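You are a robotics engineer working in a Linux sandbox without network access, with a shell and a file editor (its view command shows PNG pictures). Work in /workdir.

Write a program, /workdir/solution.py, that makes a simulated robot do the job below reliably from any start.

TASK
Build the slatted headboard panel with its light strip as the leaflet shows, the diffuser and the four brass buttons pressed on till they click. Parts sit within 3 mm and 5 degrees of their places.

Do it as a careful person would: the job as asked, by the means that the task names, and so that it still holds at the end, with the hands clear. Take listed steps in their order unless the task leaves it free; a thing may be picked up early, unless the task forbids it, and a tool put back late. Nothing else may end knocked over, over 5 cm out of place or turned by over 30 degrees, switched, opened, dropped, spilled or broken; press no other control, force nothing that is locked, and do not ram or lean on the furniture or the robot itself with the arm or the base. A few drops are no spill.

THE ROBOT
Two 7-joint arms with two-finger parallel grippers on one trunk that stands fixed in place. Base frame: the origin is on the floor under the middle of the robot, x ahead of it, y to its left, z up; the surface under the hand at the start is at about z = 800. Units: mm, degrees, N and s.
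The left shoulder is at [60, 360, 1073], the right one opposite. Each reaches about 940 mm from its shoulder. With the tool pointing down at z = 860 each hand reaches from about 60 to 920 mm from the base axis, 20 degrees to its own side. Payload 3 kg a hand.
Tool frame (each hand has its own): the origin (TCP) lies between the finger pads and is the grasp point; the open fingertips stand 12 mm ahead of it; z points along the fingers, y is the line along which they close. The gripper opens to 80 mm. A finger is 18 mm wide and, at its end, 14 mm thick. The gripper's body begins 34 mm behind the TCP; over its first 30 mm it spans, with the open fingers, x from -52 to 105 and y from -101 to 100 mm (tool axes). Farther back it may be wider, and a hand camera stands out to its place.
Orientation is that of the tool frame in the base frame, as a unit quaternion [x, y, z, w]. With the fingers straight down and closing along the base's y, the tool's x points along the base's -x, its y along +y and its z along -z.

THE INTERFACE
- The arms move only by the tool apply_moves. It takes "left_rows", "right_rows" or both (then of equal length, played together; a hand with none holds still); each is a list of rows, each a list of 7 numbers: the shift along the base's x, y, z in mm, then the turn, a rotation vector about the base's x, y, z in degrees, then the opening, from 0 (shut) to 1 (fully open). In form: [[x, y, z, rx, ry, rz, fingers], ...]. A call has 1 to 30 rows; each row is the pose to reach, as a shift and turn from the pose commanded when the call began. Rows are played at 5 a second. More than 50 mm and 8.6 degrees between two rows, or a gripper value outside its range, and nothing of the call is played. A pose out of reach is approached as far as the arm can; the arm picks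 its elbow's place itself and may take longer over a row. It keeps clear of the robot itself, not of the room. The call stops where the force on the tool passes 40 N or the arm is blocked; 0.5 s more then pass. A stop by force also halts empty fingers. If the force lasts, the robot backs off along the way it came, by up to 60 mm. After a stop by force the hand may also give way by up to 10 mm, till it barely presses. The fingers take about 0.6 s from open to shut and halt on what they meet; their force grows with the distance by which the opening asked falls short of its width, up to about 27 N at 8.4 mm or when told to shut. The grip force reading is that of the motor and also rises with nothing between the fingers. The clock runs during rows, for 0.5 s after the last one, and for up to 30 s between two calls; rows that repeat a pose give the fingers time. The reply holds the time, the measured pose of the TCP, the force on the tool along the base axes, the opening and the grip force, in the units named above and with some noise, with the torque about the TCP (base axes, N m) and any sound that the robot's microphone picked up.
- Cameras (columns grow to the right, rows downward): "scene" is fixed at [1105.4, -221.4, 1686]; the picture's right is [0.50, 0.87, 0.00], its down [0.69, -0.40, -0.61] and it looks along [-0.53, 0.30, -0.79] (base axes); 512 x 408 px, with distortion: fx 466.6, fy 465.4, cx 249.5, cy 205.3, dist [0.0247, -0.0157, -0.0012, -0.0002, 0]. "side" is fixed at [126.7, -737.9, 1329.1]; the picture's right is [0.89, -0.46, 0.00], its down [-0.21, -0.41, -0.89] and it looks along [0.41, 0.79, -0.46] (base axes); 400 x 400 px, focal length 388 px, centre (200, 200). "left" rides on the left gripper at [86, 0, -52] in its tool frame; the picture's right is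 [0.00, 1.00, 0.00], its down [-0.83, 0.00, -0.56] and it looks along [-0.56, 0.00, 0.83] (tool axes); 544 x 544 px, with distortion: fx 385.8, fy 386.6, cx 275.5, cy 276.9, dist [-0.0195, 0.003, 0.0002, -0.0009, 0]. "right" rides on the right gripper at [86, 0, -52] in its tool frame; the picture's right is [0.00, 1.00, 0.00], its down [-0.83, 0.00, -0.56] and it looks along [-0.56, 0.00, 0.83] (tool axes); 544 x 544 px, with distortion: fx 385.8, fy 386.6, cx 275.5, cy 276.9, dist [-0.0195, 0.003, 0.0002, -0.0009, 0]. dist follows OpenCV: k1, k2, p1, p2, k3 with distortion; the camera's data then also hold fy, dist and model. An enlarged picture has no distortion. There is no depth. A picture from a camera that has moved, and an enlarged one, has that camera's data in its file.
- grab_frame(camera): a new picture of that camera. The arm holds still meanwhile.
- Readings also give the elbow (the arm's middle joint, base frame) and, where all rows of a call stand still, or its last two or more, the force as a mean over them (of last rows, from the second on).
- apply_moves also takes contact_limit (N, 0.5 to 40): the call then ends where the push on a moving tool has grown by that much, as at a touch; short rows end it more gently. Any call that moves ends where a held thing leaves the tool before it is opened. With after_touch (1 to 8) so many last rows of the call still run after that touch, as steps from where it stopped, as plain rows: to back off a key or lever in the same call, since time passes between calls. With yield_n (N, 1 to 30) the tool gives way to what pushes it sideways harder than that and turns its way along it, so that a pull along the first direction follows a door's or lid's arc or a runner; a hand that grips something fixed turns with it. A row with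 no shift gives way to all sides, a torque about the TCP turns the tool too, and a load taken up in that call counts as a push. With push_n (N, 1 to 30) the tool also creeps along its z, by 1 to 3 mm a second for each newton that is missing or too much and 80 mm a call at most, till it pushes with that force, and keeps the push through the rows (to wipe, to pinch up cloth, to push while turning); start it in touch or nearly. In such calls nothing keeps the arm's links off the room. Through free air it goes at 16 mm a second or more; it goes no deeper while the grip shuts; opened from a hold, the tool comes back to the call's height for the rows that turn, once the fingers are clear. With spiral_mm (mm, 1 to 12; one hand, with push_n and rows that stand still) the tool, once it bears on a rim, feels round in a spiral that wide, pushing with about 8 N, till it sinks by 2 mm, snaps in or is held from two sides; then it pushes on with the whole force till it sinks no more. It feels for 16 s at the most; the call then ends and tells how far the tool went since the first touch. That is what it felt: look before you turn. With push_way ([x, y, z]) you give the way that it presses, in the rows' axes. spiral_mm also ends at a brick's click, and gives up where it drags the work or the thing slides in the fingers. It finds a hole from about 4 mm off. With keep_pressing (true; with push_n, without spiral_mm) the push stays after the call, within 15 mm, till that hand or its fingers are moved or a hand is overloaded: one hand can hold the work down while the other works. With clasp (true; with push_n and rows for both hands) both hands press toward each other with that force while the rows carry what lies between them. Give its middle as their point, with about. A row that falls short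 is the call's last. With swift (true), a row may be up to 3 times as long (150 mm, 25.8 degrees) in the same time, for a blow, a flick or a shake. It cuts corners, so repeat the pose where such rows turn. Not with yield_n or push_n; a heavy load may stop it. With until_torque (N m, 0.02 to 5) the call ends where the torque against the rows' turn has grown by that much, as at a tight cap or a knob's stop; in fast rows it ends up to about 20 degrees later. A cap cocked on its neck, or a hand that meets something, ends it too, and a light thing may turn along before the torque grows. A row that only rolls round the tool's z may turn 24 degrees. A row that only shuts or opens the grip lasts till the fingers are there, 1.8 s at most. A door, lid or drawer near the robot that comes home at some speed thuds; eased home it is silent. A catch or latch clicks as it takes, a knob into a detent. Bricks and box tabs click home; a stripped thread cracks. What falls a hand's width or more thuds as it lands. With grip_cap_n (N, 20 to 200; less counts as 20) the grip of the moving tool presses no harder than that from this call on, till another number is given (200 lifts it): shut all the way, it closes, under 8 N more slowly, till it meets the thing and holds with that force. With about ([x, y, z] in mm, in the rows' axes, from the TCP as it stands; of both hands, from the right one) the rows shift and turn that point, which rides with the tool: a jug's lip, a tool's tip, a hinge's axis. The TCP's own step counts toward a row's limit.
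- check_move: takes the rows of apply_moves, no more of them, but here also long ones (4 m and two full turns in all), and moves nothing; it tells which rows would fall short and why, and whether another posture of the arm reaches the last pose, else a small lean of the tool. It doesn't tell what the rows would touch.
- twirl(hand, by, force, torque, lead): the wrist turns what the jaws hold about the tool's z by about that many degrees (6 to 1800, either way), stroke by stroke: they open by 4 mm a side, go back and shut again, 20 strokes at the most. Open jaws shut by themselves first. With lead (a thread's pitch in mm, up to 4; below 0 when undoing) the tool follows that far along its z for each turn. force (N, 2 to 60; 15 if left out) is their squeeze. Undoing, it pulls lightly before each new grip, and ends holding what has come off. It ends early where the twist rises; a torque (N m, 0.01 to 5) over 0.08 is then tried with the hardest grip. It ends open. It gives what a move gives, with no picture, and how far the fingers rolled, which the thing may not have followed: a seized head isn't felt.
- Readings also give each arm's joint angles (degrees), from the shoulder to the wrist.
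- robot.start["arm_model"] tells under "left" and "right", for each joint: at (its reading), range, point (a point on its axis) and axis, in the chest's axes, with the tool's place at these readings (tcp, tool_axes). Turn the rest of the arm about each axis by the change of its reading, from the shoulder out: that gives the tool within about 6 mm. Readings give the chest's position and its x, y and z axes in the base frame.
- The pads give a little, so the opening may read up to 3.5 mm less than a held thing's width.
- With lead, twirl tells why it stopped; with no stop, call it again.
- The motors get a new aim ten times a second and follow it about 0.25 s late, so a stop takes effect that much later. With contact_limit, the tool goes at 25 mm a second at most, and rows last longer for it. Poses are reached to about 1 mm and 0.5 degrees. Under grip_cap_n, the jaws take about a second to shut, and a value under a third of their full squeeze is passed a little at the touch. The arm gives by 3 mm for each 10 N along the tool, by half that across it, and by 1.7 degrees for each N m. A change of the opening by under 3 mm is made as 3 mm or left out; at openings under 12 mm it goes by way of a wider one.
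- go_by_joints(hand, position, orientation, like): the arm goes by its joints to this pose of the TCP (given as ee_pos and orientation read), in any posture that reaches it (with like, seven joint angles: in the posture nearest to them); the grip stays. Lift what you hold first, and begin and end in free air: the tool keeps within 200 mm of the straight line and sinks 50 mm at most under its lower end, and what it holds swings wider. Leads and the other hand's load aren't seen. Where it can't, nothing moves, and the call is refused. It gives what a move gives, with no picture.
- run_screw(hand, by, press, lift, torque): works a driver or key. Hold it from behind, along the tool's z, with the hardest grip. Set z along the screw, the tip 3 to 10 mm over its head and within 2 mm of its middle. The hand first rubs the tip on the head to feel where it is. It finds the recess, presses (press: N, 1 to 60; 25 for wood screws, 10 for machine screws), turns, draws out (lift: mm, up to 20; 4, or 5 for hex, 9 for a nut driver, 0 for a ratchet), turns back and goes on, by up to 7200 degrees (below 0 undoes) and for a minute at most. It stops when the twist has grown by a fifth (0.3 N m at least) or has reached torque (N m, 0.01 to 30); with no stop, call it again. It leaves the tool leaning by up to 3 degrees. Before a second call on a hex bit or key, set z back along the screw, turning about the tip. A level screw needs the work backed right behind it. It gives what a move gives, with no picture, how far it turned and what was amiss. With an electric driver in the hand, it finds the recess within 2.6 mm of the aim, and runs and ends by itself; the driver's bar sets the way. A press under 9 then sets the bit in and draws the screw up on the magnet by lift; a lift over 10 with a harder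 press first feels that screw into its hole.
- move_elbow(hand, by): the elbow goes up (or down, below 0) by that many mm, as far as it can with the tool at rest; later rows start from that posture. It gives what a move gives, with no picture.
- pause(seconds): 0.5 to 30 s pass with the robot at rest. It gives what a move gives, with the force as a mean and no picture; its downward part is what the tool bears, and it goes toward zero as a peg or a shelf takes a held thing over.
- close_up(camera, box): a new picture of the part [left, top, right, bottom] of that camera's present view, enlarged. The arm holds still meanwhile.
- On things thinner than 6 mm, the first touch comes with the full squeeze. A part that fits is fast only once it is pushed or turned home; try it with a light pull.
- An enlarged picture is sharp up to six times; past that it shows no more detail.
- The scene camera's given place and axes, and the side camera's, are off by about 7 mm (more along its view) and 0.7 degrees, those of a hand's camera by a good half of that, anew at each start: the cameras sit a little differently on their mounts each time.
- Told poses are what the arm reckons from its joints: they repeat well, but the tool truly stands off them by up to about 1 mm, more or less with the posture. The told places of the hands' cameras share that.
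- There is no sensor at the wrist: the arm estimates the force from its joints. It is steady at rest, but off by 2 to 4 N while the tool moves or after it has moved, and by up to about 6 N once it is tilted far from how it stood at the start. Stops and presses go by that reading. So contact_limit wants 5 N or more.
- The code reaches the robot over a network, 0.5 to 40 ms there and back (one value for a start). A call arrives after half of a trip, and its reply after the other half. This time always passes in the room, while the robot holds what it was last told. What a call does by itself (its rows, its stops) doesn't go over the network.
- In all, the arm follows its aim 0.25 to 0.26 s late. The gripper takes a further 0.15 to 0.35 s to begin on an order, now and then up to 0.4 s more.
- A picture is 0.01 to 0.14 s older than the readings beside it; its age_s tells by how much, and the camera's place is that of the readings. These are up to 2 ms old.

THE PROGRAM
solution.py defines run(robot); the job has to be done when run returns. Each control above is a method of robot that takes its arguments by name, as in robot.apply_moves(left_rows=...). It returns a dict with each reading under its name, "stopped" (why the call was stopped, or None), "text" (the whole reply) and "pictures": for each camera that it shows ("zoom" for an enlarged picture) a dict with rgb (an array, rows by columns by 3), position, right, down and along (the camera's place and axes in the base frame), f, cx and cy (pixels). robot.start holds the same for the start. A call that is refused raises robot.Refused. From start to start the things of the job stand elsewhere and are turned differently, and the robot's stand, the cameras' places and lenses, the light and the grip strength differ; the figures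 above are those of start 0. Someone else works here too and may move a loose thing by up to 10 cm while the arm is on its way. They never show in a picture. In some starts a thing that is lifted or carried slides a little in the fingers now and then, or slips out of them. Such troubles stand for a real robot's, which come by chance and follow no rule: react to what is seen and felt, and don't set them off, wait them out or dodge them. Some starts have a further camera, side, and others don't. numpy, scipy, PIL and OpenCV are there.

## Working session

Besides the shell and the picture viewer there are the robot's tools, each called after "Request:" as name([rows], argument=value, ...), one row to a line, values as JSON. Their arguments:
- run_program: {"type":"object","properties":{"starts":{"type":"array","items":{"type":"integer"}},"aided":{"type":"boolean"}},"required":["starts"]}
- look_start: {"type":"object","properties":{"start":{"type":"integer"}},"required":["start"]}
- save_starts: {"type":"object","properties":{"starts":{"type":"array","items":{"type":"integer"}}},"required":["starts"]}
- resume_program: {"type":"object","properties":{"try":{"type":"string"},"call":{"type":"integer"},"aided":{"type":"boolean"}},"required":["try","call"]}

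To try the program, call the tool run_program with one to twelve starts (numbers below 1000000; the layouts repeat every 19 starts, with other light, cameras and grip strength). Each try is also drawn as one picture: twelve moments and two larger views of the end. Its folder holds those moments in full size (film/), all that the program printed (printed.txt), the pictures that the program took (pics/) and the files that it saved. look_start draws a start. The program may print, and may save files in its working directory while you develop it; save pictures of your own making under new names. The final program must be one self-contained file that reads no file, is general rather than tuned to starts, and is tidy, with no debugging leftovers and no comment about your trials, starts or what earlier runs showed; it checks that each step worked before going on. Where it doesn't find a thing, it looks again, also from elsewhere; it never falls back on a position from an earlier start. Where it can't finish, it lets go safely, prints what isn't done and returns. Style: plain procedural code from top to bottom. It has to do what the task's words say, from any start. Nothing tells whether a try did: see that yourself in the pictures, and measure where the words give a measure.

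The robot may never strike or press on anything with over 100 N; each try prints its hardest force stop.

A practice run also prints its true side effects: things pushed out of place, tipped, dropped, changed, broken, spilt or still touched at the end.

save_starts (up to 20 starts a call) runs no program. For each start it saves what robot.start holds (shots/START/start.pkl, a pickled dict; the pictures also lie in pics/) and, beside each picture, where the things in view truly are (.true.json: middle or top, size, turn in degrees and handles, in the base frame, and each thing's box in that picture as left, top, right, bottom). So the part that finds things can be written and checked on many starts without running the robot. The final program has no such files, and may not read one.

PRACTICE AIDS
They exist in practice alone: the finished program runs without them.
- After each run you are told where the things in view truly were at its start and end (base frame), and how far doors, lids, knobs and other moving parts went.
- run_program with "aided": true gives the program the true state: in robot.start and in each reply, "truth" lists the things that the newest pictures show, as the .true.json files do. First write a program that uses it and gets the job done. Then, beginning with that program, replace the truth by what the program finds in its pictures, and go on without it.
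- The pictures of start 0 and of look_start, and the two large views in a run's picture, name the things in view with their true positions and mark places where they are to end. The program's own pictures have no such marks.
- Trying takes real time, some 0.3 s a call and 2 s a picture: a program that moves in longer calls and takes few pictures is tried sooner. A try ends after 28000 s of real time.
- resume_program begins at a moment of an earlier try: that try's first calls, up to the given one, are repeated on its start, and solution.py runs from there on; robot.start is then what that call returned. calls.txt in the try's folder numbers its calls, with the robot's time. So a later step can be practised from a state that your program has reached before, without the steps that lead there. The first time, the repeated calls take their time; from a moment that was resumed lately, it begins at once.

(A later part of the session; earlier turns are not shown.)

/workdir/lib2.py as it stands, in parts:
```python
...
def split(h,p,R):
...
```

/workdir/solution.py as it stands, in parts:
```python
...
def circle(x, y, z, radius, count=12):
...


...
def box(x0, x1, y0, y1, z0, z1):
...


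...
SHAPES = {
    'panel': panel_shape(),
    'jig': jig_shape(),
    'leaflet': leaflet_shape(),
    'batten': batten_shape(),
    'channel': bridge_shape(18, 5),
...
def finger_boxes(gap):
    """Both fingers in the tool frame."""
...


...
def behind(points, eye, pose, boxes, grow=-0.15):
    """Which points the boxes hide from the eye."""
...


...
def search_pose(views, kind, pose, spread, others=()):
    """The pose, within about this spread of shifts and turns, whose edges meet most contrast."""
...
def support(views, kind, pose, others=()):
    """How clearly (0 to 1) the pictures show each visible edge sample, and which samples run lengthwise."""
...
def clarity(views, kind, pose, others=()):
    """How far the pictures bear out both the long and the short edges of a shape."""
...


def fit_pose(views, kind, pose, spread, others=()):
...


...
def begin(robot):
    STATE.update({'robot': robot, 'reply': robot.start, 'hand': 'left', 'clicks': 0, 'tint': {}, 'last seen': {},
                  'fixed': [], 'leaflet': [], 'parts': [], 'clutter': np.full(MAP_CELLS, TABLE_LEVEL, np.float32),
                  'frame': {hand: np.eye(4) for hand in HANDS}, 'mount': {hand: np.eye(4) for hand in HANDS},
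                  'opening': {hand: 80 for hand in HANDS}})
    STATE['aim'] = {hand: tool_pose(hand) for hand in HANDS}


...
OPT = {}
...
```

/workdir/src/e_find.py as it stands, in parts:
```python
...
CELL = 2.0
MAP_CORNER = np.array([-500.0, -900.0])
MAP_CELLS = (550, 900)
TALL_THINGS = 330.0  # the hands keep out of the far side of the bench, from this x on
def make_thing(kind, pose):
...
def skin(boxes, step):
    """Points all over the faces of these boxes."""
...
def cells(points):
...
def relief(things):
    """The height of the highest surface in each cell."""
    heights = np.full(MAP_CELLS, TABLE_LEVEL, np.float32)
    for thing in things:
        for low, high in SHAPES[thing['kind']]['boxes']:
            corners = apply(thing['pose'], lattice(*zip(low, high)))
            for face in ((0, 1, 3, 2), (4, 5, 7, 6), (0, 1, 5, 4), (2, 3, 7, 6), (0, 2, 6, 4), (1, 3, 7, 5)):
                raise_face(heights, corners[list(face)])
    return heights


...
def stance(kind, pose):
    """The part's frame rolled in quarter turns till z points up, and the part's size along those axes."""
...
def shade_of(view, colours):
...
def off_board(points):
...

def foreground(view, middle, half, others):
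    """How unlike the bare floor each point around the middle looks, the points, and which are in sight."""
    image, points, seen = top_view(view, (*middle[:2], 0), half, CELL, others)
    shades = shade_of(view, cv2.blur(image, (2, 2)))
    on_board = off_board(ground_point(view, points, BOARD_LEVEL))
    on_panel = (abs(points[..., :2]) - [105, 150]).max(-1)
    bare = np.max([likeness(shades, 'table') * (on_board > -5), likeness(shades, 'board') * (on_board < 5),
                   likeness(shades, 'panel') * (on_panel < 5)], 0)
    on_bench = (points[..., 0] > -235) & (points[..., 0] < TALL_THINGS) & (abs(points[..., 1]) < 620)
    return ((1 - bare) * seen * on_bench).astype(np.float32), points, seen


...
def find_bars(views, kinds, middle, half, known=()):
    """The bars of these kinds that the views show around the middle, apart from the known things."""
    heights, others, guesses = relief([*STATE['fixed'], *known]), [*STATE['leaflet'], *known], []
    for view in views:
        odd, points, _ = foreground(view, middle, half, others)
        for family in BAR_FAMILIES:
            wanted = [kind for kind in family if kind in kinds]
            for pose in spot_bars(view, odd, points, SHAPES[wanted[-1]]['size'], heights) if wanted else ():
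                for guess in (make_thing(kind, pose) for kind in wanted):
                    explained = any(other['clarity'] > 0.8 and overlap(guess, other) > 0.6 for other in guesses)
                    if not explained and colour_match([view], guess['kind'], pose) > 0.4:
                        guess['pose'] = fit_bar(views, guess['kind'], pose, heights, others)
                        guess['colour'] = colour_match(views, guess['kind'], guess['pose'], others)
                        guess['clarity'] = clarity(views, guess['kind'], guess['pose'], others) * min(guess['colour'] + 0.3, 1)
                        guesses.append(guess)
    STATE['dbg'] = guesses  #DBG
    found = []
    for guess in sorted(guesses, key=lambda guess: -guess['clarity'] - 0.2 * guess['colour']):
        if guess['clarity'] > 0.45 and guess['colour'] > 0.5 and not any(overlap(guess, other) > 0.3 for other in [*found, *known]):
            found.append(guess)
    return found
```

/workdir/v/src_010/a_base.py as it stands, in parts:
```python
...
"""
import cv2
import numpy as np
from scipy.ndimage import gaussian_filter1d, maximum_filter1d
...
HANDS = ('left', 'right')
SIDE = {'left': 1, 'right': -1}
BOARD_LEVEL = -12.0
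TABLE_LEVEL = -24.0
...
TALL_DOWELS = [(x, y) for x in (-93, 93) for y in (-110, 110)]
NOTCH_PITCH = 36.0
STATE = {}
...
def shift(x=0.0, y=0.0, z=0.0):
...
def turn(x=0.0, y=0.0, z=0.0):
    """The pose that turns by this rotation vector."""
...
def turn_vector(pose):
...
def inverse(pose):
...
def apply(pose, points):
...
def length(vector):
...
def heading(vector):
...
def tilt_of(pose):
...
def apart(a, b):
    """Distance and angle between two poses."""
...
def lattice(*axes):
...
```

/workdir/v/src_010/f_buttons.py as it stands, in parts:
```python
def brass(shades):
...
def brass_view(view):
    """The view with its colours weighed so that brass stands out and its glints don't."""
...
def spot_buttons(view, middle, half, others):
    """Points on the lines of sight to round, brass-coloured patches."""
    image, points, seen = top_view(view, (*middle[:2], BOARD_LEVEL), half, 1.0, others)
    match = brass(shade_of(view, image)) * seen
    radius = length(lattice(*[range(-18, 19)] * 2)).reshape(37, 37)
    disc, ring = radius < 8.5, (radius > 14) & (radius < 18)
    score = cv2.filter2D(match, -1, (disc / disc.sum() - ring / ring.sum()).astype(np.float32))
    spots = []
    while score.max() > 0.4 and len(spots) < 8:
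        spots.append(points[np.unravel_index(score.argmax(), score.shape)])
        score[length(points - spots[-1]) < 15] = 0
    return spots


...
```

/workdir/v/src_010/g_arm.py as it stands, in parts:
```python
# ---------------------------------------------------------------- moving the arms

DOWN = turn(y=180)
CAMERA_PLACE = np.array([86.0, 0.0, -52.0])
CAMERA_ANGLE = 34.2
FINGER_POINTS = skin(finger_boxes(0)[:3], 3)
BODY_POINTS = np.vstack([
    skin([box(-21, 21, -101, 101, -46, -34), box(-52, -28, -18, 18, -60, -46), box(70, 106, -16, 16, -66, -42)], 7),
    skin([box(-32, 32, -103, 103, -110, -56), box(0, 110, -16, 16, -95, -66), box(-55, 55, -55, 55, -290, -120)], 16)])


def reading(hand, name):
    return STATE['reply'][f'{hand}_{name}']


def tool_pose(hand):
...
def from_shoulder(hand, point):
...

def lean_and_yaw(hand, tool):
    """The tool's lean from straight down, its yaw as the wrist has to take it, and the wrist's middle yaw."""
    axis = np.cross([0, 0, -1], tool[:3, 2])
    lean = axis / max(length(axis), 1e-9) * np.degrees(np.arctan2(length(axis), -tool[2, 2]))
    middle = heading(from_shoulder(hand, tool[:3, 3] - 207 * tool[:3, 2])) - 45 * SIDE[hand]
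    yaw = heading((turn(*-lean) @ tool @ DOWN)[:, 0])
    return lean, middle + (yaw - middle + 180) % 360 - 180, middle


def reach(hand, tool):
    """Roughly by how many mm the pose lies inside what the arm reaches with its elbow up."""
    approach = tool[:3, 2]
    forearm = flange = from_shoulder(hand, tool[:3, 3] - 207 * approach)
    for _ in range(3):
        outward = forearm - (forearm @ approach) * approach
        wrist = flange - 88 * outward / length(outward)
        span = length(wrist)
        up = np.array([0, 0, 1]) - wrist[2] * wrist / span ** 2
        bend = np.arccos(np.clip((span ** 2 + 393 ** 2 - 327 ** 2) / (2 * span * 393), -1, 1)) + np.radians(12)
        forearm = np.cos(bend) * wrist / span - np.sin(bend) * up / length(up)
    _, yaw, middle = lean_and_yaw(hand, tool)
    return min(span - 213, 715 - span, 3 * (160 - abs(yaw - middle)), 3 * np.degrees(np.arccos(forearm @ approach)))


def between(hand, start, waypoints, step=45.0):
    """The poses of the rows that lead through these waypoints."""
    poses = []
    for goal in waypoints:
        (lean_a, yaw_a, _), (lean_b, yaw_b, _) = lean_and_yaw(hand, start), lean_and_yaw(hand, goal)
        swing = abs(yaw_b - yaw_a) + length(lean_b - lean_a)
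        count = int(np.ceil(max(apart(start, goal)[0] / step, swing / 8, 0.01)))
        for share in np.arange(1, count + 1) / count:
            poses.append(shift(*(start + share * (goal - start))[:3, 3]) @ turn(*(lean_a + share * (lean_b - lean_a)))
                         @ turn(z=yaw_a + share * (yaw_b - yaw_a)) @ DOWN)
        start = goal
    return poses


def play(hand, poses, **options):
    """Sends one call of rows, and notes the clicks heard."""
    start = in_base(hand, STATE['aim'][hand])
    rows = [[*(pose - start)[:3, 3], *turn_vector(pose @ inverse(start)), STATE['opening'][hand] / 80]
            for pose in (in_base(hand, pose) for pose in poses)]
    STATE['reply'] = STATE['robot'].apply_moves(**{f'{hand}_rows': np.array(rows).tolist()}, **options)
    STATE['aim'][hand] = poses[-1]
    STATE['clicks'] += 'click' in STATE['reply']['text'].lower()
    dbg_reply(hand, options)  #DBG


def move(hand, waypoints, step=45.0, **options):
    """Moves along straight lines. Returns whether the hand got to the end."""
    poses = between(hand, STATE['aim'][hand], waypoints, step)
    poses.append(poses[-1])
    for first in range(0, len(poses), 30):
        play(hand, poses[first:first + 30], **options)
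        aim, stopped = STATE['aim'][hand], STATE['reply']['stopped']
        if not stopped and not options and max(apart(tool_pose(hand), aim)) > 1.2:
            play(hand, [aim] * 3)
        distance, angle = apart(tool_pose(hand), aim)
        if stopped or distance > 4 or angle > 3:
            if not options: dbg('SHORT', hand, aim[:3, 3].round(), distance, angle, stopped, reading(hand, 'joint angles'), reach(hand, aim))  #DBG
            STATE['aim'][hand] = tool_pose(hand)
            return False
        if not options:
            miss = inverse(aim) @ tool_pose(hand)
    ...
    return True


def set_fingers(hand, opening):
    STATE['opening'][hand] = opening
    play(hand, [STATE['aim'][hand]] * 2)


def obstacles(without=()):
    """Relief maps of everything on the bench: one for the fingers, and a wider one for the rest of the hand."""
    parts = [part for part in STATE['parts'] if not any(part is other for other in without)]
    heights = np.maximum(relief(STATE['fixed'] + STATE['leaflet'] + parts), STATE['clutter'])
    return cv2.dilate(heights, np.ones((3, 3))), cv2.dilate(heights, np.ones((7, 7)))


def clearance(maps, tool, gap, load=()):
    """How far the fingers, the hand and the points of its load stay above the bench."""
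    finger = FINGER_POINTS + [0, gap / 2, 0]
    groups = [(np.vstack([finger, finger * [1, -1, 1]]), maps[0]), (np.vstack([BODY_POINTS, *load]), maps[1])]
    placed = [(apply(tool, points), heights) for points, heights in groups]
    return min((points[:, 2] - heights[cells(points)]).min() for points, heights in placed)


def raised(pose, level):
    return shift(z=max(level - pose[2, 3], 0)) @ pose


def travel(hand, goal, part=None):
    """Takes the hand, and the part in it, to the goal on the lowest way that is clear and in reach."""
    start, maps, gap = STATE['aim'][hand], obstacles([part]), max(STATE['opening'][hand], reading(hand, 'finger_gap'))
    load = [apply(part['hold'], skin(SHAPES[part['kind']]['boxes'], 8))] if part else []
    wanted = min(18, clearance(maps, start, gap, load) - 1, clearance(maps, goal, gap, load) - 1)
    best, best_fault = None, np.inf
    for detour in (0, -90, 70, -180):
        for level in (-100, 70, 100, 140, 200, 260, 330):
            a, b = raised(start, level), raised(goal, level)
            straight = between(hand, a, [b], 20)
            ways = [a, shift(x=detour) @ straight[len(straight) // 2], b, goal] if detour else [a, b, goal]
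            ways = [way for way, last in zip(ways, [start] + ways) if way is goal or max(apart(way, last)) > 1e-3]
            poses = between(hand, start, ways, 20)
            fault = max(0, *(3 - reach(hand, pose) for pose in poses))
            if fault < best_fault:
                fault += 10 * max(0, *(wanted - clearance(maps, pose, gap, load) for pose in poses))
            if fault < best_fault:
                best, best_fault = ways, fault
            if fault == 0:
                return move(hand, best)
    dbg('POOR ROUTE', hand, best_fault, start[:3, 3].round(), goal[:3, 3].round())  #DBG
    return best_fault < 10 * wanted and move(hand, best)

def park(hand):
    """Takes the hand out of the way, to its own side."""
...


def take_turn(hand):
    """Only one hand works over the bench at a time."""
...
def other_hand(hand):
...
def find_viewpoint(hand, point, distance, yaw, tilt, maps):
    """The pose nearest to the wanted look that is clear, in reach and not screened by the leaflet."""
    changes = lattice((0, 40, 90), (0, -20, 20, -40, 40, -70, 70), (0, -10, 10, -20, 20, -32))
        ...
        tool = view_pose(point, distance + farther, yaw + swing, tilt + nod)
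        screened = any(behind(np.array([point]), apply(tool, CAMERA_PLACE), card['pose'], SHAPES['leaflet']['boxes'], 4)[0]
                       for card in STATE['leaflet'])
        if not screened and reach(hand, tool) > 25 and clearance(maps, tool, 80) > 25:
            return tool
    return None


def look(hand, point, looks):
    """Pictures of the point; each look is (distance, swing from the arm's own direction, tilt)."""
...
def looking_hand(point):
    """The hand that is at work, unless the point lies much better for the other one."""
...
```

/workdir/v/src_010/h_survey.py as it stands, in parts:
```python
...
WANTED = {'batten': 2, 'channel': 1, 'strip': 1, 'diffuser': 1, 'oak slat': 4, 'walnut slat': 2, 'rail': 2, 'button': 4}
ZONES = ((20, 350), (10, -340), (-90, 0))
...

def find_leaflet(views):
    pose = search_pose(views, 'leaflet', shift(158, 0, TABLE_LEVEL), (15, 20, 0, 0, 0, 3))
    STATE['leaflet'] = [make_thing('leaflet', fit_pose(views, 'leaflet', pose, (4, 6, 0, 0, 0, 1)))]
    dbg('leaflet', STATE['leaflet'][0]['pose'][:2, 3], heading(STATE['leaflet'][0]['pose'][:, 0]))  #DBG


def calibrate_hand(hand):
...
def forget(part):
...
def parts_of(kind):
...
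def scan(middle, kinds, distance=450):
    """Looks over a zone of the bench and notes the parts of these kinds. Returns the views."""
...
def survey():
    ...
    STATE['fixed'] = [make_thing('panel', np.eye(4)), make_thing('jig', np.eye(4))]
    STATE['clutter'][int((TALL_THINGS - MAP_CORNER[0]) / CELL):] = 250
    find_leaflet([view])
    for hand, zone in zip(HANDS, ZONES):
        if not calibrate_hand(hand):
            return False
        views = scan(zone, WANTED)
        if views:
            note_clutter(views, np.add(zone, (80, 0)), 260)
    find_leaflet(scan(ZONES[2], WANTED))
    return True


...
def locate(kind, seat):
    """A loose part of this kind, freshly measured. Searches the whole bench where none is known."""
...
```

```bash
cd /workdir; python - <<'EOF'
def sub(f,a,b,n=1):
    s=open(f).read(); assert a in s,(f,a); open(f,'w').write(s.replace(a,b) if n==0 else s.replace(a,b,n))
for f in ('e_find','f_buttons','h_survey','j_handle','z_run'):
    s=open(f'src/{f}.py').read().replace("STATE['leaflet']","STATE['screens']").replace("'leaflet': [], 'parts'","'screens': [], 'parts'"); open(f'src/{f}.py','w').write(s)
sub('src/f_buttons.py',"match = brass(shade_of(view, image)) * seen","match = brass(shade_of(view, image)) * seen * on_bench(points, 60)")
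sub('src/e_find.py',"""    on_bench = (points[..., 0] > -235) & (points[..., 0] < TALL_THINGS) & (abs(points[..., 1]) < 620)
    return ((1 - bare) * seen * on_bench).astype(np.float32), points, seen""","""    return ((1 - bare) * seen * on_bench(points)).astype(np.float32), points, seen""")
sub('src/e_find.py',"""def foreground(""","""def on_bench(points, margin=0):
    return (points[..., 0] > -235) & (points[..., 0] < TALL_THINGS - margin) & (abs(points[..., 1]) < 620)


def foreground(""")
sub('src/h_survey.py',"""def find_leaflet(views):
    pose = search_pose(views, 'leaflet', shift(158, 0, TABLE_LEVEL), (15, 20, 0, 0, 0, 3))
    STATE['screens'] = [make_thing('leaflet', fit_pose(views, 'leaflet', pose, (4, 6, 0, 0, 0, 1)))]
    dbg('leaflet', STATE['screens'][0]['pose'][:2, 3], heading(STATE['screens'][0]['pose'][:, 0]))  #DBG
""","""def measure_screen(views, screen, spread):
    pose = search_pose(views, screen['kind'], screen['pose'], spread)
    screen['pose'] = fit_pose(views, screen['kind'], pose, np.divide(spread, 3))
    dbg(screen['kind'], screen['pose'][:3, 3])  #DBG
""")
sub('src/h_survey.py',"""    STATE['clutter'][int((TALL_THINGS - MAP_CORNER[0]) / CELL):] = 250
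    find_leaflet([view])
    for hand, zone in zip(HANDS, ZONES):
        if not calibrate_hand(hand):
            return False
""","""    STATE['clutter'][int((TALL_THINGS - MAP_CORNER[0]) / CELL):] = 400
    STATE['screens'] = leaflet, drill = [make_thing('leaflet', shift(158, 0, TABLE_LEVEL)),
                                         make_thing('drill', shift(180, 380, 180) @ turn(y=90))]
    measure_screen([view], leaflet, (15, 20, 0, 0, 0, 3))
    for hand, zone in zip(HANDS, ZONES):
        if not calibrate_hand(hand):
            return False
        if hand == 'left':
            measure_screen(look(hand, apply(drill['pose'], [0, 0, 60]), [(300, -35, 30), (300, 35, 30)]), drill, (4, 15, 20, 2, 0, 0))
""")
sub('src/h_survey.py',"    find_leaflet(scan(ZONES[2], WANTED))","    measure_screen(scan(ZONES[2], WANTED), leaflet, (6, 9, 0, 0, 0, 1.5))")
sub('src/e_find.py',"""    for thing in things:
        for low, high in SHAPES[thing['kind']]['boxes']:""","""    for thing in things:
        for low, high in SHAPES[thing['kind']]['boxes']:""")
s=open('src/g_arm.py').read()
a=s.index('def reading('); b=s.index('def lean_and_yaw'); c=s.index('def reach('); d=s.index('def between('); e=s.index('def play('); f=s.index('def move('); g=s.index('def set_fingers'); h=s.index('def obstacles'); i=s.index('def park(')
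head='''# ---------------------------------------------------------------- moving the arms

DOWN = turn(y=180)
CAMERA_PLACE = np.array([86.0, 0.0, -52.0])
CAMERA_ANGLE = 34.2
FINGER_POINTS = skin(finger_boxes(0)[:3], 3)
BODY_POINTS = np.vstack([
    skin([box(-21, 21, -101, 101, -46, -34), box(-52, -28, -18, 18, -60, -46), box(70, 106, -16, 16, -66, -42)], 7),
    skin([box(-32, 32, -103, 103, -110, -56), box(0, 110, -16, 16, -95, -66)], 14),
    *[circle(0, 0, z, 56, 20)[:, :3] for z in range(-280, -119, 20)]])
WRIST_POINTS = np.vstack([circle(0, 0, z, np.sqrt(62 ** 2 - z ** 2))[:, :3] for z in (-60, -45, -25, 0, 30)])


'''
reach='''def wrist_and_forearm(hand, tool):
    """Roughly where the wrist lies from the shoulder, and how the forearm points, with the elbow up."""
    approach = tool[:3, 2]
    forearm = flange = from_shoulder(hand, tool[:3, 3] - 207 * approach)
    for _ in range(3):
        outward = forearm - (forearm @ approach) * approach
        wrist = flange - 88 * outward / length(outward)
        span = length(wrist)
        up = np.array([0, 0, 1]) - wrist[2] * wrist / span ** 2
        bend = np.arccos(np.clip((span ** 2 + 393 ** 2 - 327 ** 2) / (2 * span * 393), -1, 1)) + np.radians(12)
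        forearm = np.cos(bend) * wrist / span - np.sin(bend) * up / length(up)
    return wrist, forearm


def reach(hand, tool):
    """Roughly by how many mm the pose lies inside what the arm reaches."""
    wrist, forearm = wrist_and_forearm(hand, tool)
    _, yaw, middle = lean_and_yaw(hand, tool)
    return min(length(wrist) - 213, 715 - length(wrist), 3 * (160 - abs(yaw - middle)),
               3 * np.degrees(np.arccos(forearm @ tool[:3, 2])))


'''
play='''def play(hand, poses, **options):
    """Sends one call of rows, and counts the clicks heard."""
    start = in_base(hand, STATE['aim'][hand])
    rows = [[*(pose - start)[:3, 3], *turn_vector(pose @ inverse(start)), STATE['opening'][hand] / 80]
            for pose in (in_base(hand, pose) for pose in poses)]
    STATE['reply'] = STATE['robot'].apply_moves(**{f'{hand}_rows': np.array(rows).tolist()}, **options)
    STATE['aim'][hand] = poses[-1]
    STATE['clicks'] += any(line.startswith('heard') and ('snap' in line or 'click' in line)
                           for line in STATE['reply']['text'].splitlines())
    dbg_reply(hand, options)  #DBG


'''
rest='''def obstacles(without=()):
    """Relief maps of everything on the bench: one for the fingers, and a wider one for the rest of the hand."""
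    parts = [part for part in STATE['parts'] if not any(part is other for other in without)]
    heights = np.maximum(relief(STATE['fixed'] + STATE['screens'][:1] + parts), STATE['clutter'])
    return cv2.dilate(heights, np.ones((3, 3))), cv2.dilate(heights, np.ones((7, 7)))


def overhang_gap(points):
    """How far the points stay from the drill's nose, less a margin."""
    gaps = [np.inf]
    for drill in STATE['screens'][1:]:
        x, y, z = apply(inverse(drill['pose']), points).T
        gaps += [np.max([np.hypot(x, y) - radius, foot - z, z - top], 0).min() for _, _, radius, foot, top in SHAPES['drill']['posts']]
    return min(gaps) - 12


def clearance(maps, hand, tool, gap, load=()):
    """How far the fingers, the hand, the wrist and the points of the load stay from what is on the bench."""
    finger = FINGER_POINTS + [0, gap / 2, 0]
    fingers = apply(tool, np.vstack([finger, finger * [1, -1, 1]]))
    wrist = wrist_and_forearm(hand, tool)[0] - from_shoulder(hand, np.zeros(3))
    rest = np.vstack([apply(tool, np.vstack([BODY_POINTS, *load])), wrist + WRIST_POINTS])
    above = min((points[:, 2] - heights[cells(points)]).min() for points, heights in zip((fingers, rest), maps))
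    return min(above, overhang_gap(np.vstack([fingers[::5], rest])))


def raised(pose, level):
    return shift(z=max(level - pose[2, 3], 0)) @ pose


def route(hand, goal, part):
    """The waypoints of the lowest way to the goal that is clear and in reach, or None."""
    start, maps, gap = STATE['aim'][hand], obstacles([part]), max(STATE['opening'][hand], reading(hand, 'finger_gap'))
    load = [apply(part['hold'], skin(SHAPES[part['kind']]['boxes'], 8))] if part else []
    wanted = min(18, *(clearance(maps, hand, pose, gap, load) - 1 for pose in (start, goal)))
    best, best_fault = None, 10 * max(wanted, 3)
    for back_out, detour, come_in in ((0, 0, 0), (0, -90, 0), (0, 70, 0), (-80, 0, 0), (0, 0, -80), (-80, 0, -80), (0, -180, 0)):
        leave, arrive = shift(x=back_out) @ start, shift(x=come_in) @ goal
        for level in (-100, 70, 100, 140, 200, 260, 330):
            a, b = raised(leave, level), raised(arrive, level)
            straight = between(hand, a, [b], 20)
            ways = [leave, a] + [shift(x=detour) @ straight[len(straight) // 2]] * (detour != 0) + [b, arrive, goal]
            ways = [way for way, last in zip(ways, [start] + ways) if max(apart(way, last)) > 1e-3] or [goal]
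            poses = between(hand, start, ways, 20)
            fault = shortfall = max(0, *(3 - reach(hand, pose) for pose in poses))
            for pose in poses:
                if fault < best_fault:
                    fault = max(fault, shortfall + 10 * (wanted - clearance(maps, hand, pose, gap, load)))
            if fault == 0:
                return ways
            if fault < best_fault:
                best, best_fault = ways, fault
    dbg('POOR ROUTE', hand, best_fault, start[:3, 3].round(), goal[:3, 3].round())  #DBG
    return best


def unwind(hand, part):
    """Brings the shoulder's joints back to their middle where the arm has wound itself round them."""
    joints, tool = reading(hand, 'joint angles'), STATE['aim'][hand]
    if abs(joints[2]) < 55:
        return
    ways = route(hand, raised(shift(x=min(0, 20 - tool[0, 3])) @ tool, 130), part)
    if ways and move(hand, ways):
        pose = in_base(hand, STATE['aim'][hand])
        like = [-SIDE[hand] * heading(from_shoulder(hand, tool[:3, 3])), 10, 0, joints[3], 0, joints[5], joints[6]]
        with suppress(STATE['robot'].Refused):
            STATE['reply'] = STATE['robot'].go_by_joints(hand=hand, position=pose[:3, 3].tolist(), like=[float(angle) for angle in like],
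                                                         orientation=Rotation.from_matrix(pose[:3, :3]).as_quat().tolist())
        dbg('UNWIND', hand, joints, reading(hand, 'joint angles'), apart(tool_pose(hand), STATE['aim'][hand]))  #DBG
        STATE['aim'][hand] = tool_pose(hand)


def travel(hand, goal, part=None):
    """Takes the hand, and the part in it, to the goal. Returns whether it got there."""
    for _ in range(2):
        unwind(hand, part)
        ways = route(hand, goal, part)
        if ways and move(hand, ways):
            return True
        if not ways or STATE['reply']['stopped']:
            break
    return False


'''
s=head+s[a:c]+reach+s[d:e]+play+s[f:h]+rest+s[i:]
s=s.replace("""        screened = any(behind(np.array([point]), apply(tool, CAMERA_PLACE), card['pose'], SHAPES['leaflet']['boxes'], 4)[0]
                       for card in STATE['leaflet'])
        if not screened and reach(hand, tool) > 25 and clearance(maps, tool, 80) > 25:""","""        screened = any(behind(np.array([point]), apply(tool, CAMERA_PLACE), screen['pose'], SHAPES[screen['kind']]['boxes'], 4)[0]
                       for screen in STATE['screens'] if point[2] < 100)
        if not screened and reach(hand, tool) > 25 and clearance(maps, hand, tool, 80) > 25:""").replace("not screened by the leaflet","not screened")
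open('src/g_arm.py','w').write(s)
sub('src/a_base.py','import cv2\n','from contextlib import suppress\n\nimport cv2\n')
EOF
cat > src/i_plan.py <<'EOF'
# ---------------------------------------------------------------- choosing a grasp
# For each kind: how deep the fingers reach down its sides, and how far from its middle toward the
# camera they take it (so that the camera sees an end or a hole); the better choices come first.

GRASPS = {
    'batten': ((17, 13, 9), (18, -18)),
    'channel': ((12, 8), (8, 20, 0, 35, -20)),
    'strip': ((4.5,), (0, 15, 28, -12)),
    'diffuser': ((7,), (8, 18, 30, 0)),
    'oak slat': ((12, 7), (8, 20, 0, 35, 50, -20)),
    'walnut slat': ((12, 7), (8, 20, 0, 35, 50, -20)),
    'rail': ((12,), (40,)),
    'button': ((11, 8), (0,)),
}
PITCHES = (0, 12, -12, 24, 36)
TIPPING_PITCHES = (48, 42, 36, -30, -25, -20)
SPARE_SPOTS = lattice((-165, -100, -30, 40), (0, -120, 120, -230, 230, -300, 300, -370, 370), (0, 90))


def is_upright(kind, pose):
    return tilt_of(pose) < (22 if kind == 'button' else 45)


def grasp_frame(part):
    """The part's frame with z upward and y across the jaws, and its size along those axes."""
    if part['kind'] == 'button':
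        axis = part['pose'][:3, 2]
        return shift(*part['pose'][:3, 3]) @ turn(z=heading(axis)), np.array([18, 18, 15 + 3 * length(axis[:2])])
    return stance(part['kind'], part['pose'])


def grasp_pose(frame, size, yaw, offset, depth, pitch):
    """With a pitch above 0 the camera's side of the hand is raised."""
    tip = 12 * np.cos(np.radians(pitch)) + 9 * abs(np.sin(np.radians(pitch)))
    return frame @ turn(z=yaw) @ shift(pitch / 12 - offset, 0, size[2] / 2 + tip - depth) @ turn(y=pitch) @ DOWN


def grasps(part, depths, offsets, pitches):
    """The grasps that are clear and in reach, the best first."""
    frame, size = grasp_frame(part)
    maps, found = obstacles([part]), []
    any_way_round = part['kind'] == 'button' and abs(part['pose'][2, 2]) > 0.92
    for yaw, offset, depth, pitch in lattice(range(0, 360, 15 if any_way_round else 180), offsets, depths, pitches):
        tool = grasp_pose(frame, size, yaw, offset, depth, pitch)
        for hand in HANDS:
            margin = min(reach(hand, tool), reach(hand, shift(z=45) @ tool))
            if margin < 10 or clearance(maps, hand, shift(z=45) @ tool, 60) < 4:
                continue
            rooms = [(min(clearance(maps, hand, tool, size[1] + play), 2), play) for play in (16, 9, 4)]
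            room, play = max(rooms, key=lambda pair: pair[0] + pair[1] / 40)
            cost = (12 * (2 - room) + (16 - play) / 2 + 2 * offsets.index(offset) + 8 * depths.index(depth)
                    + abs(pitch) / 2 + max(0, 50 - margin) / 4 + 6 * (hand != STATE['hand']))
            if room > 0:
                found.append({'hand': hand, 'tool': tool, 'up': np.array([0, 0, 1]), 'width': size[1], 'play': play,
                              'hold': inverse(tool) @ part['pose'], 'cost': cost})
    return sorted(found, key=lambda grasp: grasp['cost'])


def equal_poses(kind, pose):
    """The poses in which a part looks the same."""
    yaws = {'rail': (0,), 'button': range(0, 360, 15)}.get(kind, (0, 180))
    return [pose @ turn(z=yaw) for yaw in yaws]


def best_goal(hand, hold, goals, width, maps):
    """Of these poses for a held part, the one that suits the arm best, and its cost; None where none will do."""
    best, best_cost, yaw_now = None, np.inf, lean_and_yaw(hand, STATE['aim'][hand])[1]
    for goal in goals:
        tool = goal @ inverse(hold)
        margin = min(reach(hand, tool), reach(hand, shift(z=50) @ tool))
        _, yaw, middle = lean_and_yaw(hand, tool)
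        cost = max(0, 50 - margin) / 4 + abs(yaw - middle) / 60 + abs(yaw - yaw_now) / 200
        if margin >= 10 and cost < best_cost and clearance(maps, hand, tool, width + 4) > -0.5:
            best, best_cost = goal, cost
    return best, best_cost


def seat_maps(part):
    """What is in the way at a part's seat. The fingers just fit between the slats, so these are left out."""
    return obstacles([part] + [other for other in STATE['parts'] if other['placed'] and other['kind'] not in ('batten', 'button')])


def plan_seating(part, seat):
    """The cheapest grasp with which one hand brings the part straight to its seat, or None."""
    kind, maps, best = part['kind'], seat_maps(part), None
    for grasp in grasps(part, *GRASPS[kind], PITCHES):
        if best and grasp['cost'] >= best['cost']:
            break
        cost = grasp['cost'] + best_goal(grasp['hand'], grasp['hold'], equal_poses(kind, seat), grasp['width'], maps)[1]
        if cost < (best['cost'] if best else np.inf):
            best = {**grasp, 'cost': cost}
    return best


def plan_pick(part, seat):
    """The grasp for seating the part, else one for turning it over or for taking it to a better place. May be None."""
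    kind, (_, size) = part['kind'], grasp_frame(part)
    depths = (0.62 * size[2], 0.35 * size[2])
    if is_upright(kind, part['pose']):
        options = [plan_seating(part, seat)]
        if options[0] is None:
            options = grasps(part, depths, (0, 18, -18, 36, -36, 54, -54), PITCHES + (-24, 48))
    elif kind == 'button':
        options = grasps(part, (size[2] - 2, size[2] - 5), (0,), TIPPING_PITCHES + (0,))
        options.sort(key=lambda grasp: grasp['cost'] + 3 * min(tilt_of(turn(y=pitch) @ DOWN @ grasp['hold']) for pitch in (-25, 48)))
    else:
        options = grasps(part, depths, (min(66, size[0] / 2 - 12),), (0, 12)) or grasps(part, depths, (0, 25, -25, 50, -50), PITCHES)
    return options[0] if options else None


def spare_places(part, seat):
    """Level poses on free patches of the board: first those from where the part can be seated, the nearest first."""
    heights, size, second_best = obstacles([part])[1], SHAPES[part['kind']]['size'], []
    around = lattice(np.arange(-size[0] / 2 - 14, size[0] / 2 + 15, 4), np.arange(-size[1] / 2 - 18, size[1] / 2 + 19, 4), [0])
    sole = lattice([-0.45, 0.45], [-1, 1], [0]) * size
    distances = length(SPARE_SPOTS[:, :2] - seat[:2, 3]) + 0.5 * length(SPARE_SPOTS[:, :2] - part['pose'][:2, 3])
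    for x, y, yaw in SPARE_SPOTS[np.argsort(distances)]:
        place = shift(x, y, BOARD_LEVEL + size[2] / 2) @ turn(z=yaw)
        if heights[cells(apply(place, around))].max() < BOARD_LEVEL + 1 and off_board(apply(place, sole)).max() < -8:
            for pose in (place, place @ turn(z=180))[:1 + (part['kind'] == 'rail')]:
                kept, part['pose'] = part['pose'], pose
                plan = plan_seating(part, seat)
                part['pose'] = kept
                if plan and plan['cost'] < 25:
                    yield pose
                else:
                    second_best.append(pose)
    yield from second_best


def resting_goals(part, place):
    """Groups of poses in which the held part could be set down at this place, the better groups first.

    A bar keeps the side up that is up in the hand. A button is tipped as far toward standing as the hand can.
    """
    kind, in_hand = part['kind'], DOWN @ part['hold']
    if kind != 'button':
        frame, size = stance(kind, in_hand)
        level = shift(*place[:2, 3], BOARD_LEVEL + size[2] / 2) @ turn(z=heading(place[:, 0]))
        return [[pose @ inverse(frame) @ in_hand for pose in equal_poses(kind, level)]]
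    attitudes = sorted((turn(y=pitch) @ shift(*-in_hand[:3, 3]) @ in_hand for pitch in TIPPING_PITCHES + PITCHES), key=tilt_of)
    return [[shift(*place[:2, 3], BOARD_LEVEL + 12) @ turn(z=yaw) @ attitude for yaw in range(0, 360, 30)] for attitude in attitudes[:3]]


EOF
cat > src/j_handle.py <<'EOF'
# ---------------------------------------------------------------- picking and setting down

def edge_views(kind, views):
    return [brass_view(view) for view in views] if kind == 'button' else views


def neighbours(part):
    return STATE['fixed'][:1] + STATE['screens'] + [other for other in STATE['parts'] if other is not part]


def hold_spread(part, hold, slide, nod, slack):
    """A spread for a part in the jaws, in its own axes: it can slide and nod between the pads, and little else."""
    across = abs(hold[1, :3])
    spread = np.r_[slide * (1 - across) + slack * across, nod * across + slack * (1 - across)]
    return spread * (1, 1, 1, 1, 1, part['kind'] != 'button')


def is_held(hand, part):
    return 'width' in part and part['width'] - 4 < reading(hand, 'finger_gap') < part['width'] + 2.5


def back_off(hand, distance=40, way=(0, 0, 1)):
    move(hand, [shift(*np.multiply(way, distance)) @ STATE['aim'][hand]])


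def let_go(hand, part, play, way=(0, 0, 1)):
    set_fingers(hand, part['width'] + play)
    back_off(hand, 40, way)


def take(part, grasp):
    """Checks from close by that the part is still where it was, and grips it. Returns whether that worked."""
    hand, kind, up = grasp['hand'], part['kind'], grasp['up']
    views, others = edge_views(kind, [snap(hand)]), neighbours(part)
    rise = abs(up @ part['pose'][:3, :3])
    give = np.r_[1.5 - 1.1 * rise, (0.4 + 0.3 * rise) * (kind != 'button')]
    pose = fit_pose(views, kind, part['pose'], give, others)
    values = support(views, kind, pose, others)[0]
    dbg('pick', kind, hand, 'cost', grasp['cost'], 'play', grasp['play'], 'hold', grasp['hold'][:3, 3], 'pitch', tilt_of(DOWN @ grasp['hold']), 'fix', (inverse(part['pose']) @ pose)[:3, 3], apart(pose, part['pose'])[1], 'support', values.mean(), len(values))  #DBG
    if values.sum() < 0.5 * len(values) + 2:
        return False
    part['pose'], tool = pose, pose @ inverse(grasp['hold'])
    STATE['opening'][hand] = grasp['width'] + grasp['play']
    move(hand, [shift(*20 * up) @ tool])
    if move(hand, [tool], 5, contact_limit=10) or apart(tool_pose(hand), tool)[0] < 2:
        hold = inverse(tool_pose(hand)) @ pose
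        hold[1, 3] = 0
        set_fingers(hand, 0)
        dbg('  gap', reading(hand, 'finger_gap'))  #DBG
        if is_held(hand, grasp):
            part.update(hold=hold, width=grasp['width'])
            return True
        set_fingers(hand, grasp['width'] + grasp['play'])
    back_off(hand, 40, up)
    return False


def pick(part, grasp):
    """Lifts a part off the bench. Returns whether it is in the hand."""
    hand = grasp['hand']
    take_turn(hand)
    STATE['opening'][hand] = 60
    if not (travel(hand, shift(z=38) @ grasp['tool']) and take(part, grasp)):
        return False
    move(hand, [shift(z=12) @ STATE['aim'][hand], shift(z=45) @ STATE['aim'][hand]], 12)
    return still_held(hand, part)


def still_held(hand, part):
    """Keeps track of a carried part. One that has slipped out is looked for under the hand."""
    part['pose'] = tool_pose(hand) @ part['hold']
    if is_held(hand, part):
        return True
    dbg('LOST', part['kind'], part['pose'][:3, 3], reading(hand, 'finger_gap'))  #DBG
    let_go(hand, part, 20)
    del part['width']
    forget(part)
    STATE['last seen'][part['kind']] = part['pose'][:2, 3]
    scan(part['pose'][:2, 3], [part['kind']], 320)
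    return False


def measure_hold(hand, part):
    """Looks how the part sits in the fingers. Returns the view, or None where it can't be made out."""
    kind, view = part['kind'], snap(hand)
    views, part['pose'] = edge_views(kind, [view]), view['tool'] @ part['hold']
    pose, best = None, 0.55
    for slide, nod in ((1.2, 1), (5, 5), (9, 10)):
        trial = search_pose(views, kind, part['pose'], hold_spread(part, part['hold'], slide, nod, 0.3))
        trial = fit_pose(views, kind, trial, hold_spread(part, part['hold'], 1.2, 1, 0.4))
        values = support(views, kind, trial)[0]
        merit = values.sum() / (len(values) + 2) if kind == 'button' else clarity(views, kind, trial)
        if merit > best:
            pose, best = trial, merit + 0.05
        if best > 0.85:
            break
    dbg_hover(view, part, pose)  #DBG
    if pose is None:
        dbg('  hold not seen', merit)  #DBG
        return None
    dbg('  hold change', (inverse(part['pose']) @ pose)[:3, 3], turn_vector(inverse(part['pose']) @ pose), 'merit', best - 0.05, slide)  #DBG
    part['pose'], part['hold'] = pose, inverse(view['tool']) @ pose
    return view


def carry(hand, part, goal):
    """Brings the held part to this pose in free air. Returns whether it is there."""
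    arrived = travel(hand, goal @ inverse(part['hold']), part)
    return still_held(hand, part) and arrived


def height_over(hand, part, goal):
    part['pose'] = tool_pose(hand) @ part['hold']
    return part['pose'][2, 3] - goal[2, 3]


def lower(hand, part, goal, force=9):
    """Lowers the held part till it bears. Returns how high above the goal it stays."""
    move(hand, [shift(z=-1.5) @ goal @ inverse(part['hold'])], 2.5, contact_limit=force)
    dbg('  lowered', (tool_pose(hand) @ part['hold'] - goal)[:3, 3], reading(hand, 'force'), bool(STATE['reply']['stopped']))  #DBG
    return height_over(hand, part, goal)


def set_down(hand, part, goal):
    """Sets the held part down on the board. Returns whether it got there."""
    if not carry(hand, part, shift(z=35) @ goal):
        return False
    if part['kind'] != 'button':
        measure_hold(hand, part)
    move(hand, [shift(z=8) @ goal @ inverse(part['hold'])], 15)
    lower(hand, part, goal, 7)
    let_go(hand, part, 12)
    del part['width']
    return True


def put_aside(hand, part, seat):
    """Sets the held part down on a free patch of the board, or else right under the hand."""
    maps = obstacles([part])
    for place in islice(spare_places(part, seat), 12):
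        goals = (best_goal(hand, part['hold'], group, part['width'] + 8, maps)[0] for group in resting_goals(part, place))
        goal = next((goal for goal in goals if goal is not None), None)
        if goal is not None: dbg('aside', part['kind'], goal[:3, 3], tilt_of(goal))  #DBG
        if goal is not None and (set_down(hand, part, goal) or not is_held(hand, part)):
            return
    dbg('NO SPARE PLACE')  #DBG
    move(hand, [shift(z=TABLE_LEVEL - part['pose'][2, 3]) @ STATE['aim'][hand]], 4, contact_limit=7)
    part['pose'] = tool_pose(hand) @ part['hold']
    let_go(hand, part, 12)
    del part['width']


def hand_over(giver, part):
    """Passes a bar to the other hand, which takes it a quarter turn further round. Returns whether that worked."""
    taker, kind, in_hand = other_hand(giver), part['kind'], DOWN @ part['hold']
    meeting = shift(*apply(STATE['frame'][giver], [440, 0, 0])[:2], 140)
    sides = {hand: meeting @ turn(x=-45 * SIDE[hand]) for hand in HANDS}
    roll, size = inverse(stance(kind, in_hand)[0]) @ in_hand, stance(kind, in_hand)[1][[0, 2, 1]]
    up = sides[taker][:3, 2]
    goal = max((sides[giver] @ turn(z=yaw) @ roll for yaw in (0, 180)), key=lambda pose: pose[:3, 2] @ up)
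    if not carry(giver, part, goal) or measure_hold(giver, part) is None:
        return False
    given = apply(inverse(meeting), STATE['aim'][giver][:3, 3])[0]
    tool = grasp_pose(sides[taker], size, 180 * (given < 0), 108 - abs(given), min(12, 0.45 * size[2]), 0)
    tool = part['pose'] @ inverse(goal) @ tool
    grasp = {'hand': taker, 'up': up, 'width': size[1], 'play': 18, 'hold': inverse(tool) @ part['pose'], 'cost': 0}
    STATE['opening'][taker], given_part = 60, dict(part)
    passed = travel(taker, shift(*200 * up) @ tool) and move(taker, [shift(*38 * up) @ tool], 25) and take(part, grasp)
    if passed:
        let_go(giver, given_part, 18, sides[giver][:3, 2])
    keeper, idle = (taker, giver) if passed else (giver, taker)
    back_off(idle, 160, sides[idle][:3, 2])
    take_turn(keeper)
    return still_held(keeper, part) and passed


EOF
cat > src/k_seat.py <<'EOF'
# ---------------------------------------------------------------- seating the parts
# For each kind: how far above its seat it first meets what takes it.

ENTRY = {'batten': 14, 'channel': 14, 'strip': 5, 'diffuser': 6, 'oak slat': 14, 'walnut slat': 14, 'rail': 48, 'button': 10}
CLICKING = ('diffuser', 'button')
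RAIL_RELEASE = 11  # the slats stop the fingers this high; from there a rail slides down its dowels


def hover(hand, part, pose):
    """Brings the held part to this pose as exactly as the arm can."""
    tool = pose @ inverse(part['hold'])
    for rise in (0, 1.5, 0):
        move(hand, [shift(z=rise) @ tool], 15)
        miss = (tool_pose(hand) @ part['hold'] - pose)[:2, 3]
        if length(miss) < 0.4:
            break
    dbg('  hover miss', miss)  #DBG


def feel_in(hand, part, goal):
    """Feels round for the seat with a light push. Returns how high above the goal the part stays."""
    play(hand, [STATE['aim'][hand]] * 2, push_n=8, spiral_mm=3, push_way=[0, 0, -1])
    STATE['aim'][hand] = tool_pose(hand)
    dbg('  felt', (tool_pose(hand) @ part['hold'] - goal)[:3, 3], reading(hand, 'force'), STATE['reply']['stopped'], dbg_text())  #DBG
    return height_over(hand, part, goal)


def seat_part(hand, part, seat):
    """Puts the held part into its seat and lets go. Returns whether it was let go there."""
    kind = part['kind']
    for attempt in range(4):
        if not carry(hand, part, shift(z=ENTRY[kind] + 22) @ seat) or measure_hold(hand, part) is None:
            return False
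        aim = seat @ turn(z=(0, 0, 0.5, -0.5)[attempt])
        aim = dbg_offset(aim, kind, attempt)  #DBG
        goal = shift(z=RAIL_RELEASE * (kind == 'rail')) @ aim
        hover(hand, part, shift(z=ENTRY[kind] + 2.5) @ aim)
        height = lower(hand, part, goal)
        if height > 0.45 * min(ENTRY[kind], 5) + 2.5 * (kind == 'button') and is_held(hand, part):
            height = feel_in(hand, part, goal)
        if not still_held(hand, part):
            return False
        if height < 0.45 * min(ENTRY[kind], 5) + 2.5 * (kind == 'button'):
            let_go(hand, part, 3.5)
            del part['width']
            return True
        move(hand, [shift(z=ENTRY[kind] + 22 - height) @ STATE['aim'][hand]], 10)
    return False


def press(point, limits):
    """Presses on the point with shut fingers, harder each time, till a click is heard."""
    maps, clicks = obstacles(), STATE['clicks']
    options = [(hand, shift(*point) @ turn(z=yaw) @ shift(z=12) @ DOWN) for hand in HANDS for yaw in range(0, 360, 45)]
    options = [(hand, tool) for hand, tool in options if reach(hand, tool) > 15 and clearance(maps, hand, shift(z=9) @ tool, 0) > 0]
    if not options:
        return
    hand, tool = min(options, key=lambda option: 200 * (option[0] != STATE['hand']) + apart(option[1], STATE['aim'][option[0]])[1])
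    take_turn(hand)
    STATE['opening'][hand] = 0
    if travel(hand, shift(z=30) @ tool) and move(hand, [shift(z=8) @ tool]):
        for limit in limits:
            if STATE['clicks'] == clicks:
                move(hand, [shift(z=-14) @ tool], 2, contact_limit=limit)
                dbg('  press', limit, tool_pose(hand)[2, 3] - 12 - point[2], reading(hand, 'force'))  #DBG
        back_off(hand)


def check_seated(part, seat):
    """Looks at a part that was put into its seat. Returns whether it sits there."""
    kind = part['kind']
    distance = max(0.9 * SHAPES[kind]['size'][0] + 60, 150)
    views = edge_views(kind, look(looking_hand(seat[:3, 3]), seat[:3, 3], [(distance, -40, 28), (distance, 40, 28)]))
    others = neighbours(part)
    pose = fit_pose(views, kind, seat, (1.5, 1, 2.5, 2, 1, 0.5 * (kind != 'button')), others)
    values = support(views, kind, pose, others)[0]
    part['pose'], part['clarity'] = pose, values.sum() / (len(values) + 2)
    dbg_check(views, part, seat)  #DBG
    dbg('  seated', kind, (pose - seat)[:3, 3], turn_vector(pose @ inverse(seat)), part['clarity'])  #DBG
    distance, angle = apart(pose, seat)
    return part['clarity'] > 0.55 and distance < 2.6 and angle < 4


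def press_home(part, seat, clicked):
    """Presses on a part till it clicks, or where it doesn't sit right. Returns whether it sits in its seat."""
    kind = part['kind']
    top = apply(seat, [0, -5 * (kind == 'rail'), SHAPES[kind]['size'][2] / 2])
    part['pose'] = seat
    if kind in CLICKING and not clicked:
        press(top, (16, 26, 34))
    if check_seated(part, seat):
        return True
    if part['clarity'] > 0.55 and length((part['pose'] - seat)[:2, 3]) < 2.5:
        press(top, (16, 26) if kind in CLICKING else (10,))
        return check_seated(part, seat)
    return False


def install(kind, seat):
    """Finds a part of this kind and puts it into the seat. Returns whether it sits there."""
    for _ in range(10):
        part = locate(kind, seat)
        if part is None:
            return False
        part['failures'] = part.get('failures', 0) + 1
        grasp = plan_pick(part, seat)
        if grasp is None: dbg('NO GRASP', kind)  #DBG
        if grasp is None or not pick(part, grasp):
            continue
        for _ in range(2 * (kind != 'button' and length(part['hold'][:2, 3]) > 40)):
            if is_upright(kind, DOWN @ part['hold']) or not hand_over(STATE['hand'], part):
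                break
        hand, clicks = STATE['hand'], STATE['clicks']
        if not is_held(hand, part):
            continue
        goal = best_goal(hand, part['hold'], equal_poses(kind, seat), part['width'], seat_maps(part))[0]
        if goal is not None and suits_seat(part) and seat_part(hand, part, goal):
            part['placed'] = press_home(part, goal, STATE['clicks'] > clicks)
            if part['placed']:
                return True
        elif is_held(hand, part):
            part['failures'] -= 1
            put_aside(hand, part, seat)
    return False


def suits_seat(part):
    """Whether the part is held from above, and not too deep for its seat."""
    kind = part['kind']
    tips = apply(inverse(part['hold']), [(-9, 0, 12), (9, 0, 12)])
    depth = SHAPES[kind]['size'][2] / 2 - tips[:, 2].min()
    return tilt_of(DOWN @ part['hold']) < 38 and depth < GRASPS[kind][0][0] + 1.8 and abs(part['hold'][1, 2]) < 0.1


EOF
cat > src/z_run.py <<'EOF'
# ---------------------------------------------------------------- the job, in the leaflet's order

STEPS = ([('batten', shift(x, 0, 10) @ turn(z=90)) for x in (45, -45)]
         + [('channel', shift(z=15)), ('strip', shift(z=24.3)), ('diffuser', shift(z=28.5))]
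         + [('oak slat', shift(0, notch * NOTCH_PITCH, 19.5)) for notch in (-3, -1, 1, 3)]
         + [('walnut slat', shift(0, notch * NOTCH_PITCH, 19.5)) for notch in (-2, 2)]
         + [('rail', shift(88 * way, 0, 19) @ turn(z=90 * way)) for way in (1, -1)]
         + [('button', shift(x, y, 45.5)) for x, y in TALL_DOWELS])


def true_seat(kind, seat):
    """The strip and the diffuser go where the channel has come to lie."""
    if kind not in ('strip', 'diffuser'):
        return seat
    base = parts_of('channel' if kind == 'strip' else 'strip')[0]['pose']
    return shift(*base[:2, 3], seat[2, 3]) @ turn(z=heading(base[:, 0]))


def begin(robot):
    STATE.update({'robot': robot, 'reply': robot.start, 'hand': 'left', 'clicks': 0, 'tint': {}, 'last seen': {},
                  'fixed': [], 'screens': [], 'parts': [], 'clutter': np.full(MAP_CELLS, TABLE_LEVEL, np.float32),
                  'frame': {hand: np.eye(4) for hand in HANDS}, 'mount': {hand: np.eye(4) for hand in HANDS},
                  'opening': {hand: 80 for hand in HANDS}})
    STATE['aim'] = {hand: tool_pose(hand) for hand in HANDS}


def run(robot):
    begin(robot)
    left_to_do = list(STEPS)
    first = dbg_resume(); del left_to_do[:first or 0]  #DBG
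    if survey():
        while left_to_do:
            if dbg_checkpoint(len(STEPS) - len(left_to_do)): return  #DBG
            kind, seat = left_to_do[0]
            if not install(kind, true_seat(kind, seat)):
                break
            del left_to_do[0]
    for hand in HANDS:
        park(hand)
    dbg_checkpoint(len(STEPS) - len(left_to_do), True)  #DBG
    if left_to_do:
        print('Not done:', ', '.join(kind for kind, _ in left_to_do))
EOF
sed -i 's/^from contextlib import suppress$/from contextlib import suppress\nfrom itertools import islice/' src/a_base.py
cat > dbg.py <<'EOF'


# ---- development aids
import pickle, base64, zlib, time
np.set_printoptions(precision=2, suppress=True, linewidth=220)
CALLS = [0]
def dbg(*a):
    line = ' '.join(['[%d]' % CALLS[0]] + [str(round(float(x), 2) if isinstance(x, (float, np.floating)) else x) for x in a])
    open('log.txt', 'a').write(line + '\n')
def dbg_text():
    return [l for l in STATE['reply']['text'].split('\n') if not l.startswith(('left_', 'right_', 'chest', 'time_s'))]
def dbg_reply(hand, options):
    extra = [l for l in STATE['reply']['text'].split('\n') if 'heard' in l.lower()]
    if extra: dbg('  SOUND', extra)
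    open('joints.txt', 'a').write('%d %s %s %s\n' % (CALLS[0], hand, ' '.join('%.0f' % a for a in reading(hand, 'joint angles')), ' '.join('%.0f' % a for a in tool_pose(hand)[:3, 3])))
def dbg_part(tag, p):
    dbg(tag, p['kind'], p['pose'][:3, 3].round(1), 'yaw %.1f tilt %.1f clarity %.2f' % (heading(p['pose'][:, 0]), tilt_of(p['pose']), p['clarity']))
def dbg_parts(tag):
    dbg(tag, ' '.join('%s(%d,%d|%.2f)' % (p['kind'][:3], *p['pose'][:2, 3], p['clarity']) for p in STATE['parts'] if not p['placed']))
def dbg_offset(aim, kind, attempt):
    o = OPT.get('offset', {}).get(kind)
    return aim @ shift(o[0], o[1]) @ turn(z=o[2]) if o and attempt == 0 else aim
def dbg_save(tag, **k):
    open('%s_%04d.pkl' % (tag, CALLS[0]), 'wb').write(pickle.dumps({'parts': STATE['parts'], **k}))
def dbg_hover(view, part, pose):
    dbg_save('hover', part=part, pose=pose, views=[view['call']])
def dbg_check(views, part, seat):
    dbg_save('check', part=part, seat=seat, views=[v['call'] for v in views])
_snap = snap
def snap(hand):
    view = _snap(hand)
    view['call'] = CALLS[0]
    rgb = STATE['reply']['pictures'][hand]['rgb']
    open('view_%04d.pkl' % CALLS[0], 'wb').write(pickle.dumps({**{k: v for k, v in view.items() if k != 'image'}, 'sum': int(rgb[::7, ::7].sum()), 'tint': STATE['tint']}))
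    return view
_survey = survey
def survey():
    return 'state' in OPT or _survey()
class Counting:
    def __init__(s, r): s.r = r; s.start = r.start; s.Refused = r.Refused
    def __getattr__(s, n):
        f = getattr(s.r, n)
        def g(**k):
            CALLS[0] += 1
            return f(**k)
        return g
def dbg_checkpoint(index, end=False):
    d = {k: v for k, v in STATE.items() if k not in ('robot', 'dbg')}
    d['reply'] = {k: v for k, v in d['reply'].items() if k not in ('pictures', 'truth')}
    open('state_%02d.z' % (99 if end else index), 'wb').write(zlib.compress(pickle.dumps((CALLS[0], index, d))))
    dbg('==== step', index, STEPS[index][0] if index < len(STEPS) else 'end', 'cpu %.0f' % time.process_time())
    return index >= OPT.get('stop', 99)
def dbg_resume():
    STATE['robot'] = Counting(STATE['robot'])
    if 'state' not in OPT: return None
    CALLS[0], index, d = pickle.loads(zlib.decompress(base64.b64decode(OPT['state'])))
    STATE.update(d)
    return index
EOF
python build.py stop=7; python -m pyflakes solution.py 2>&1 | head; grep -n "leaflet'\]" solution.py
```

```text
python3.13: No module named pyflakes
```

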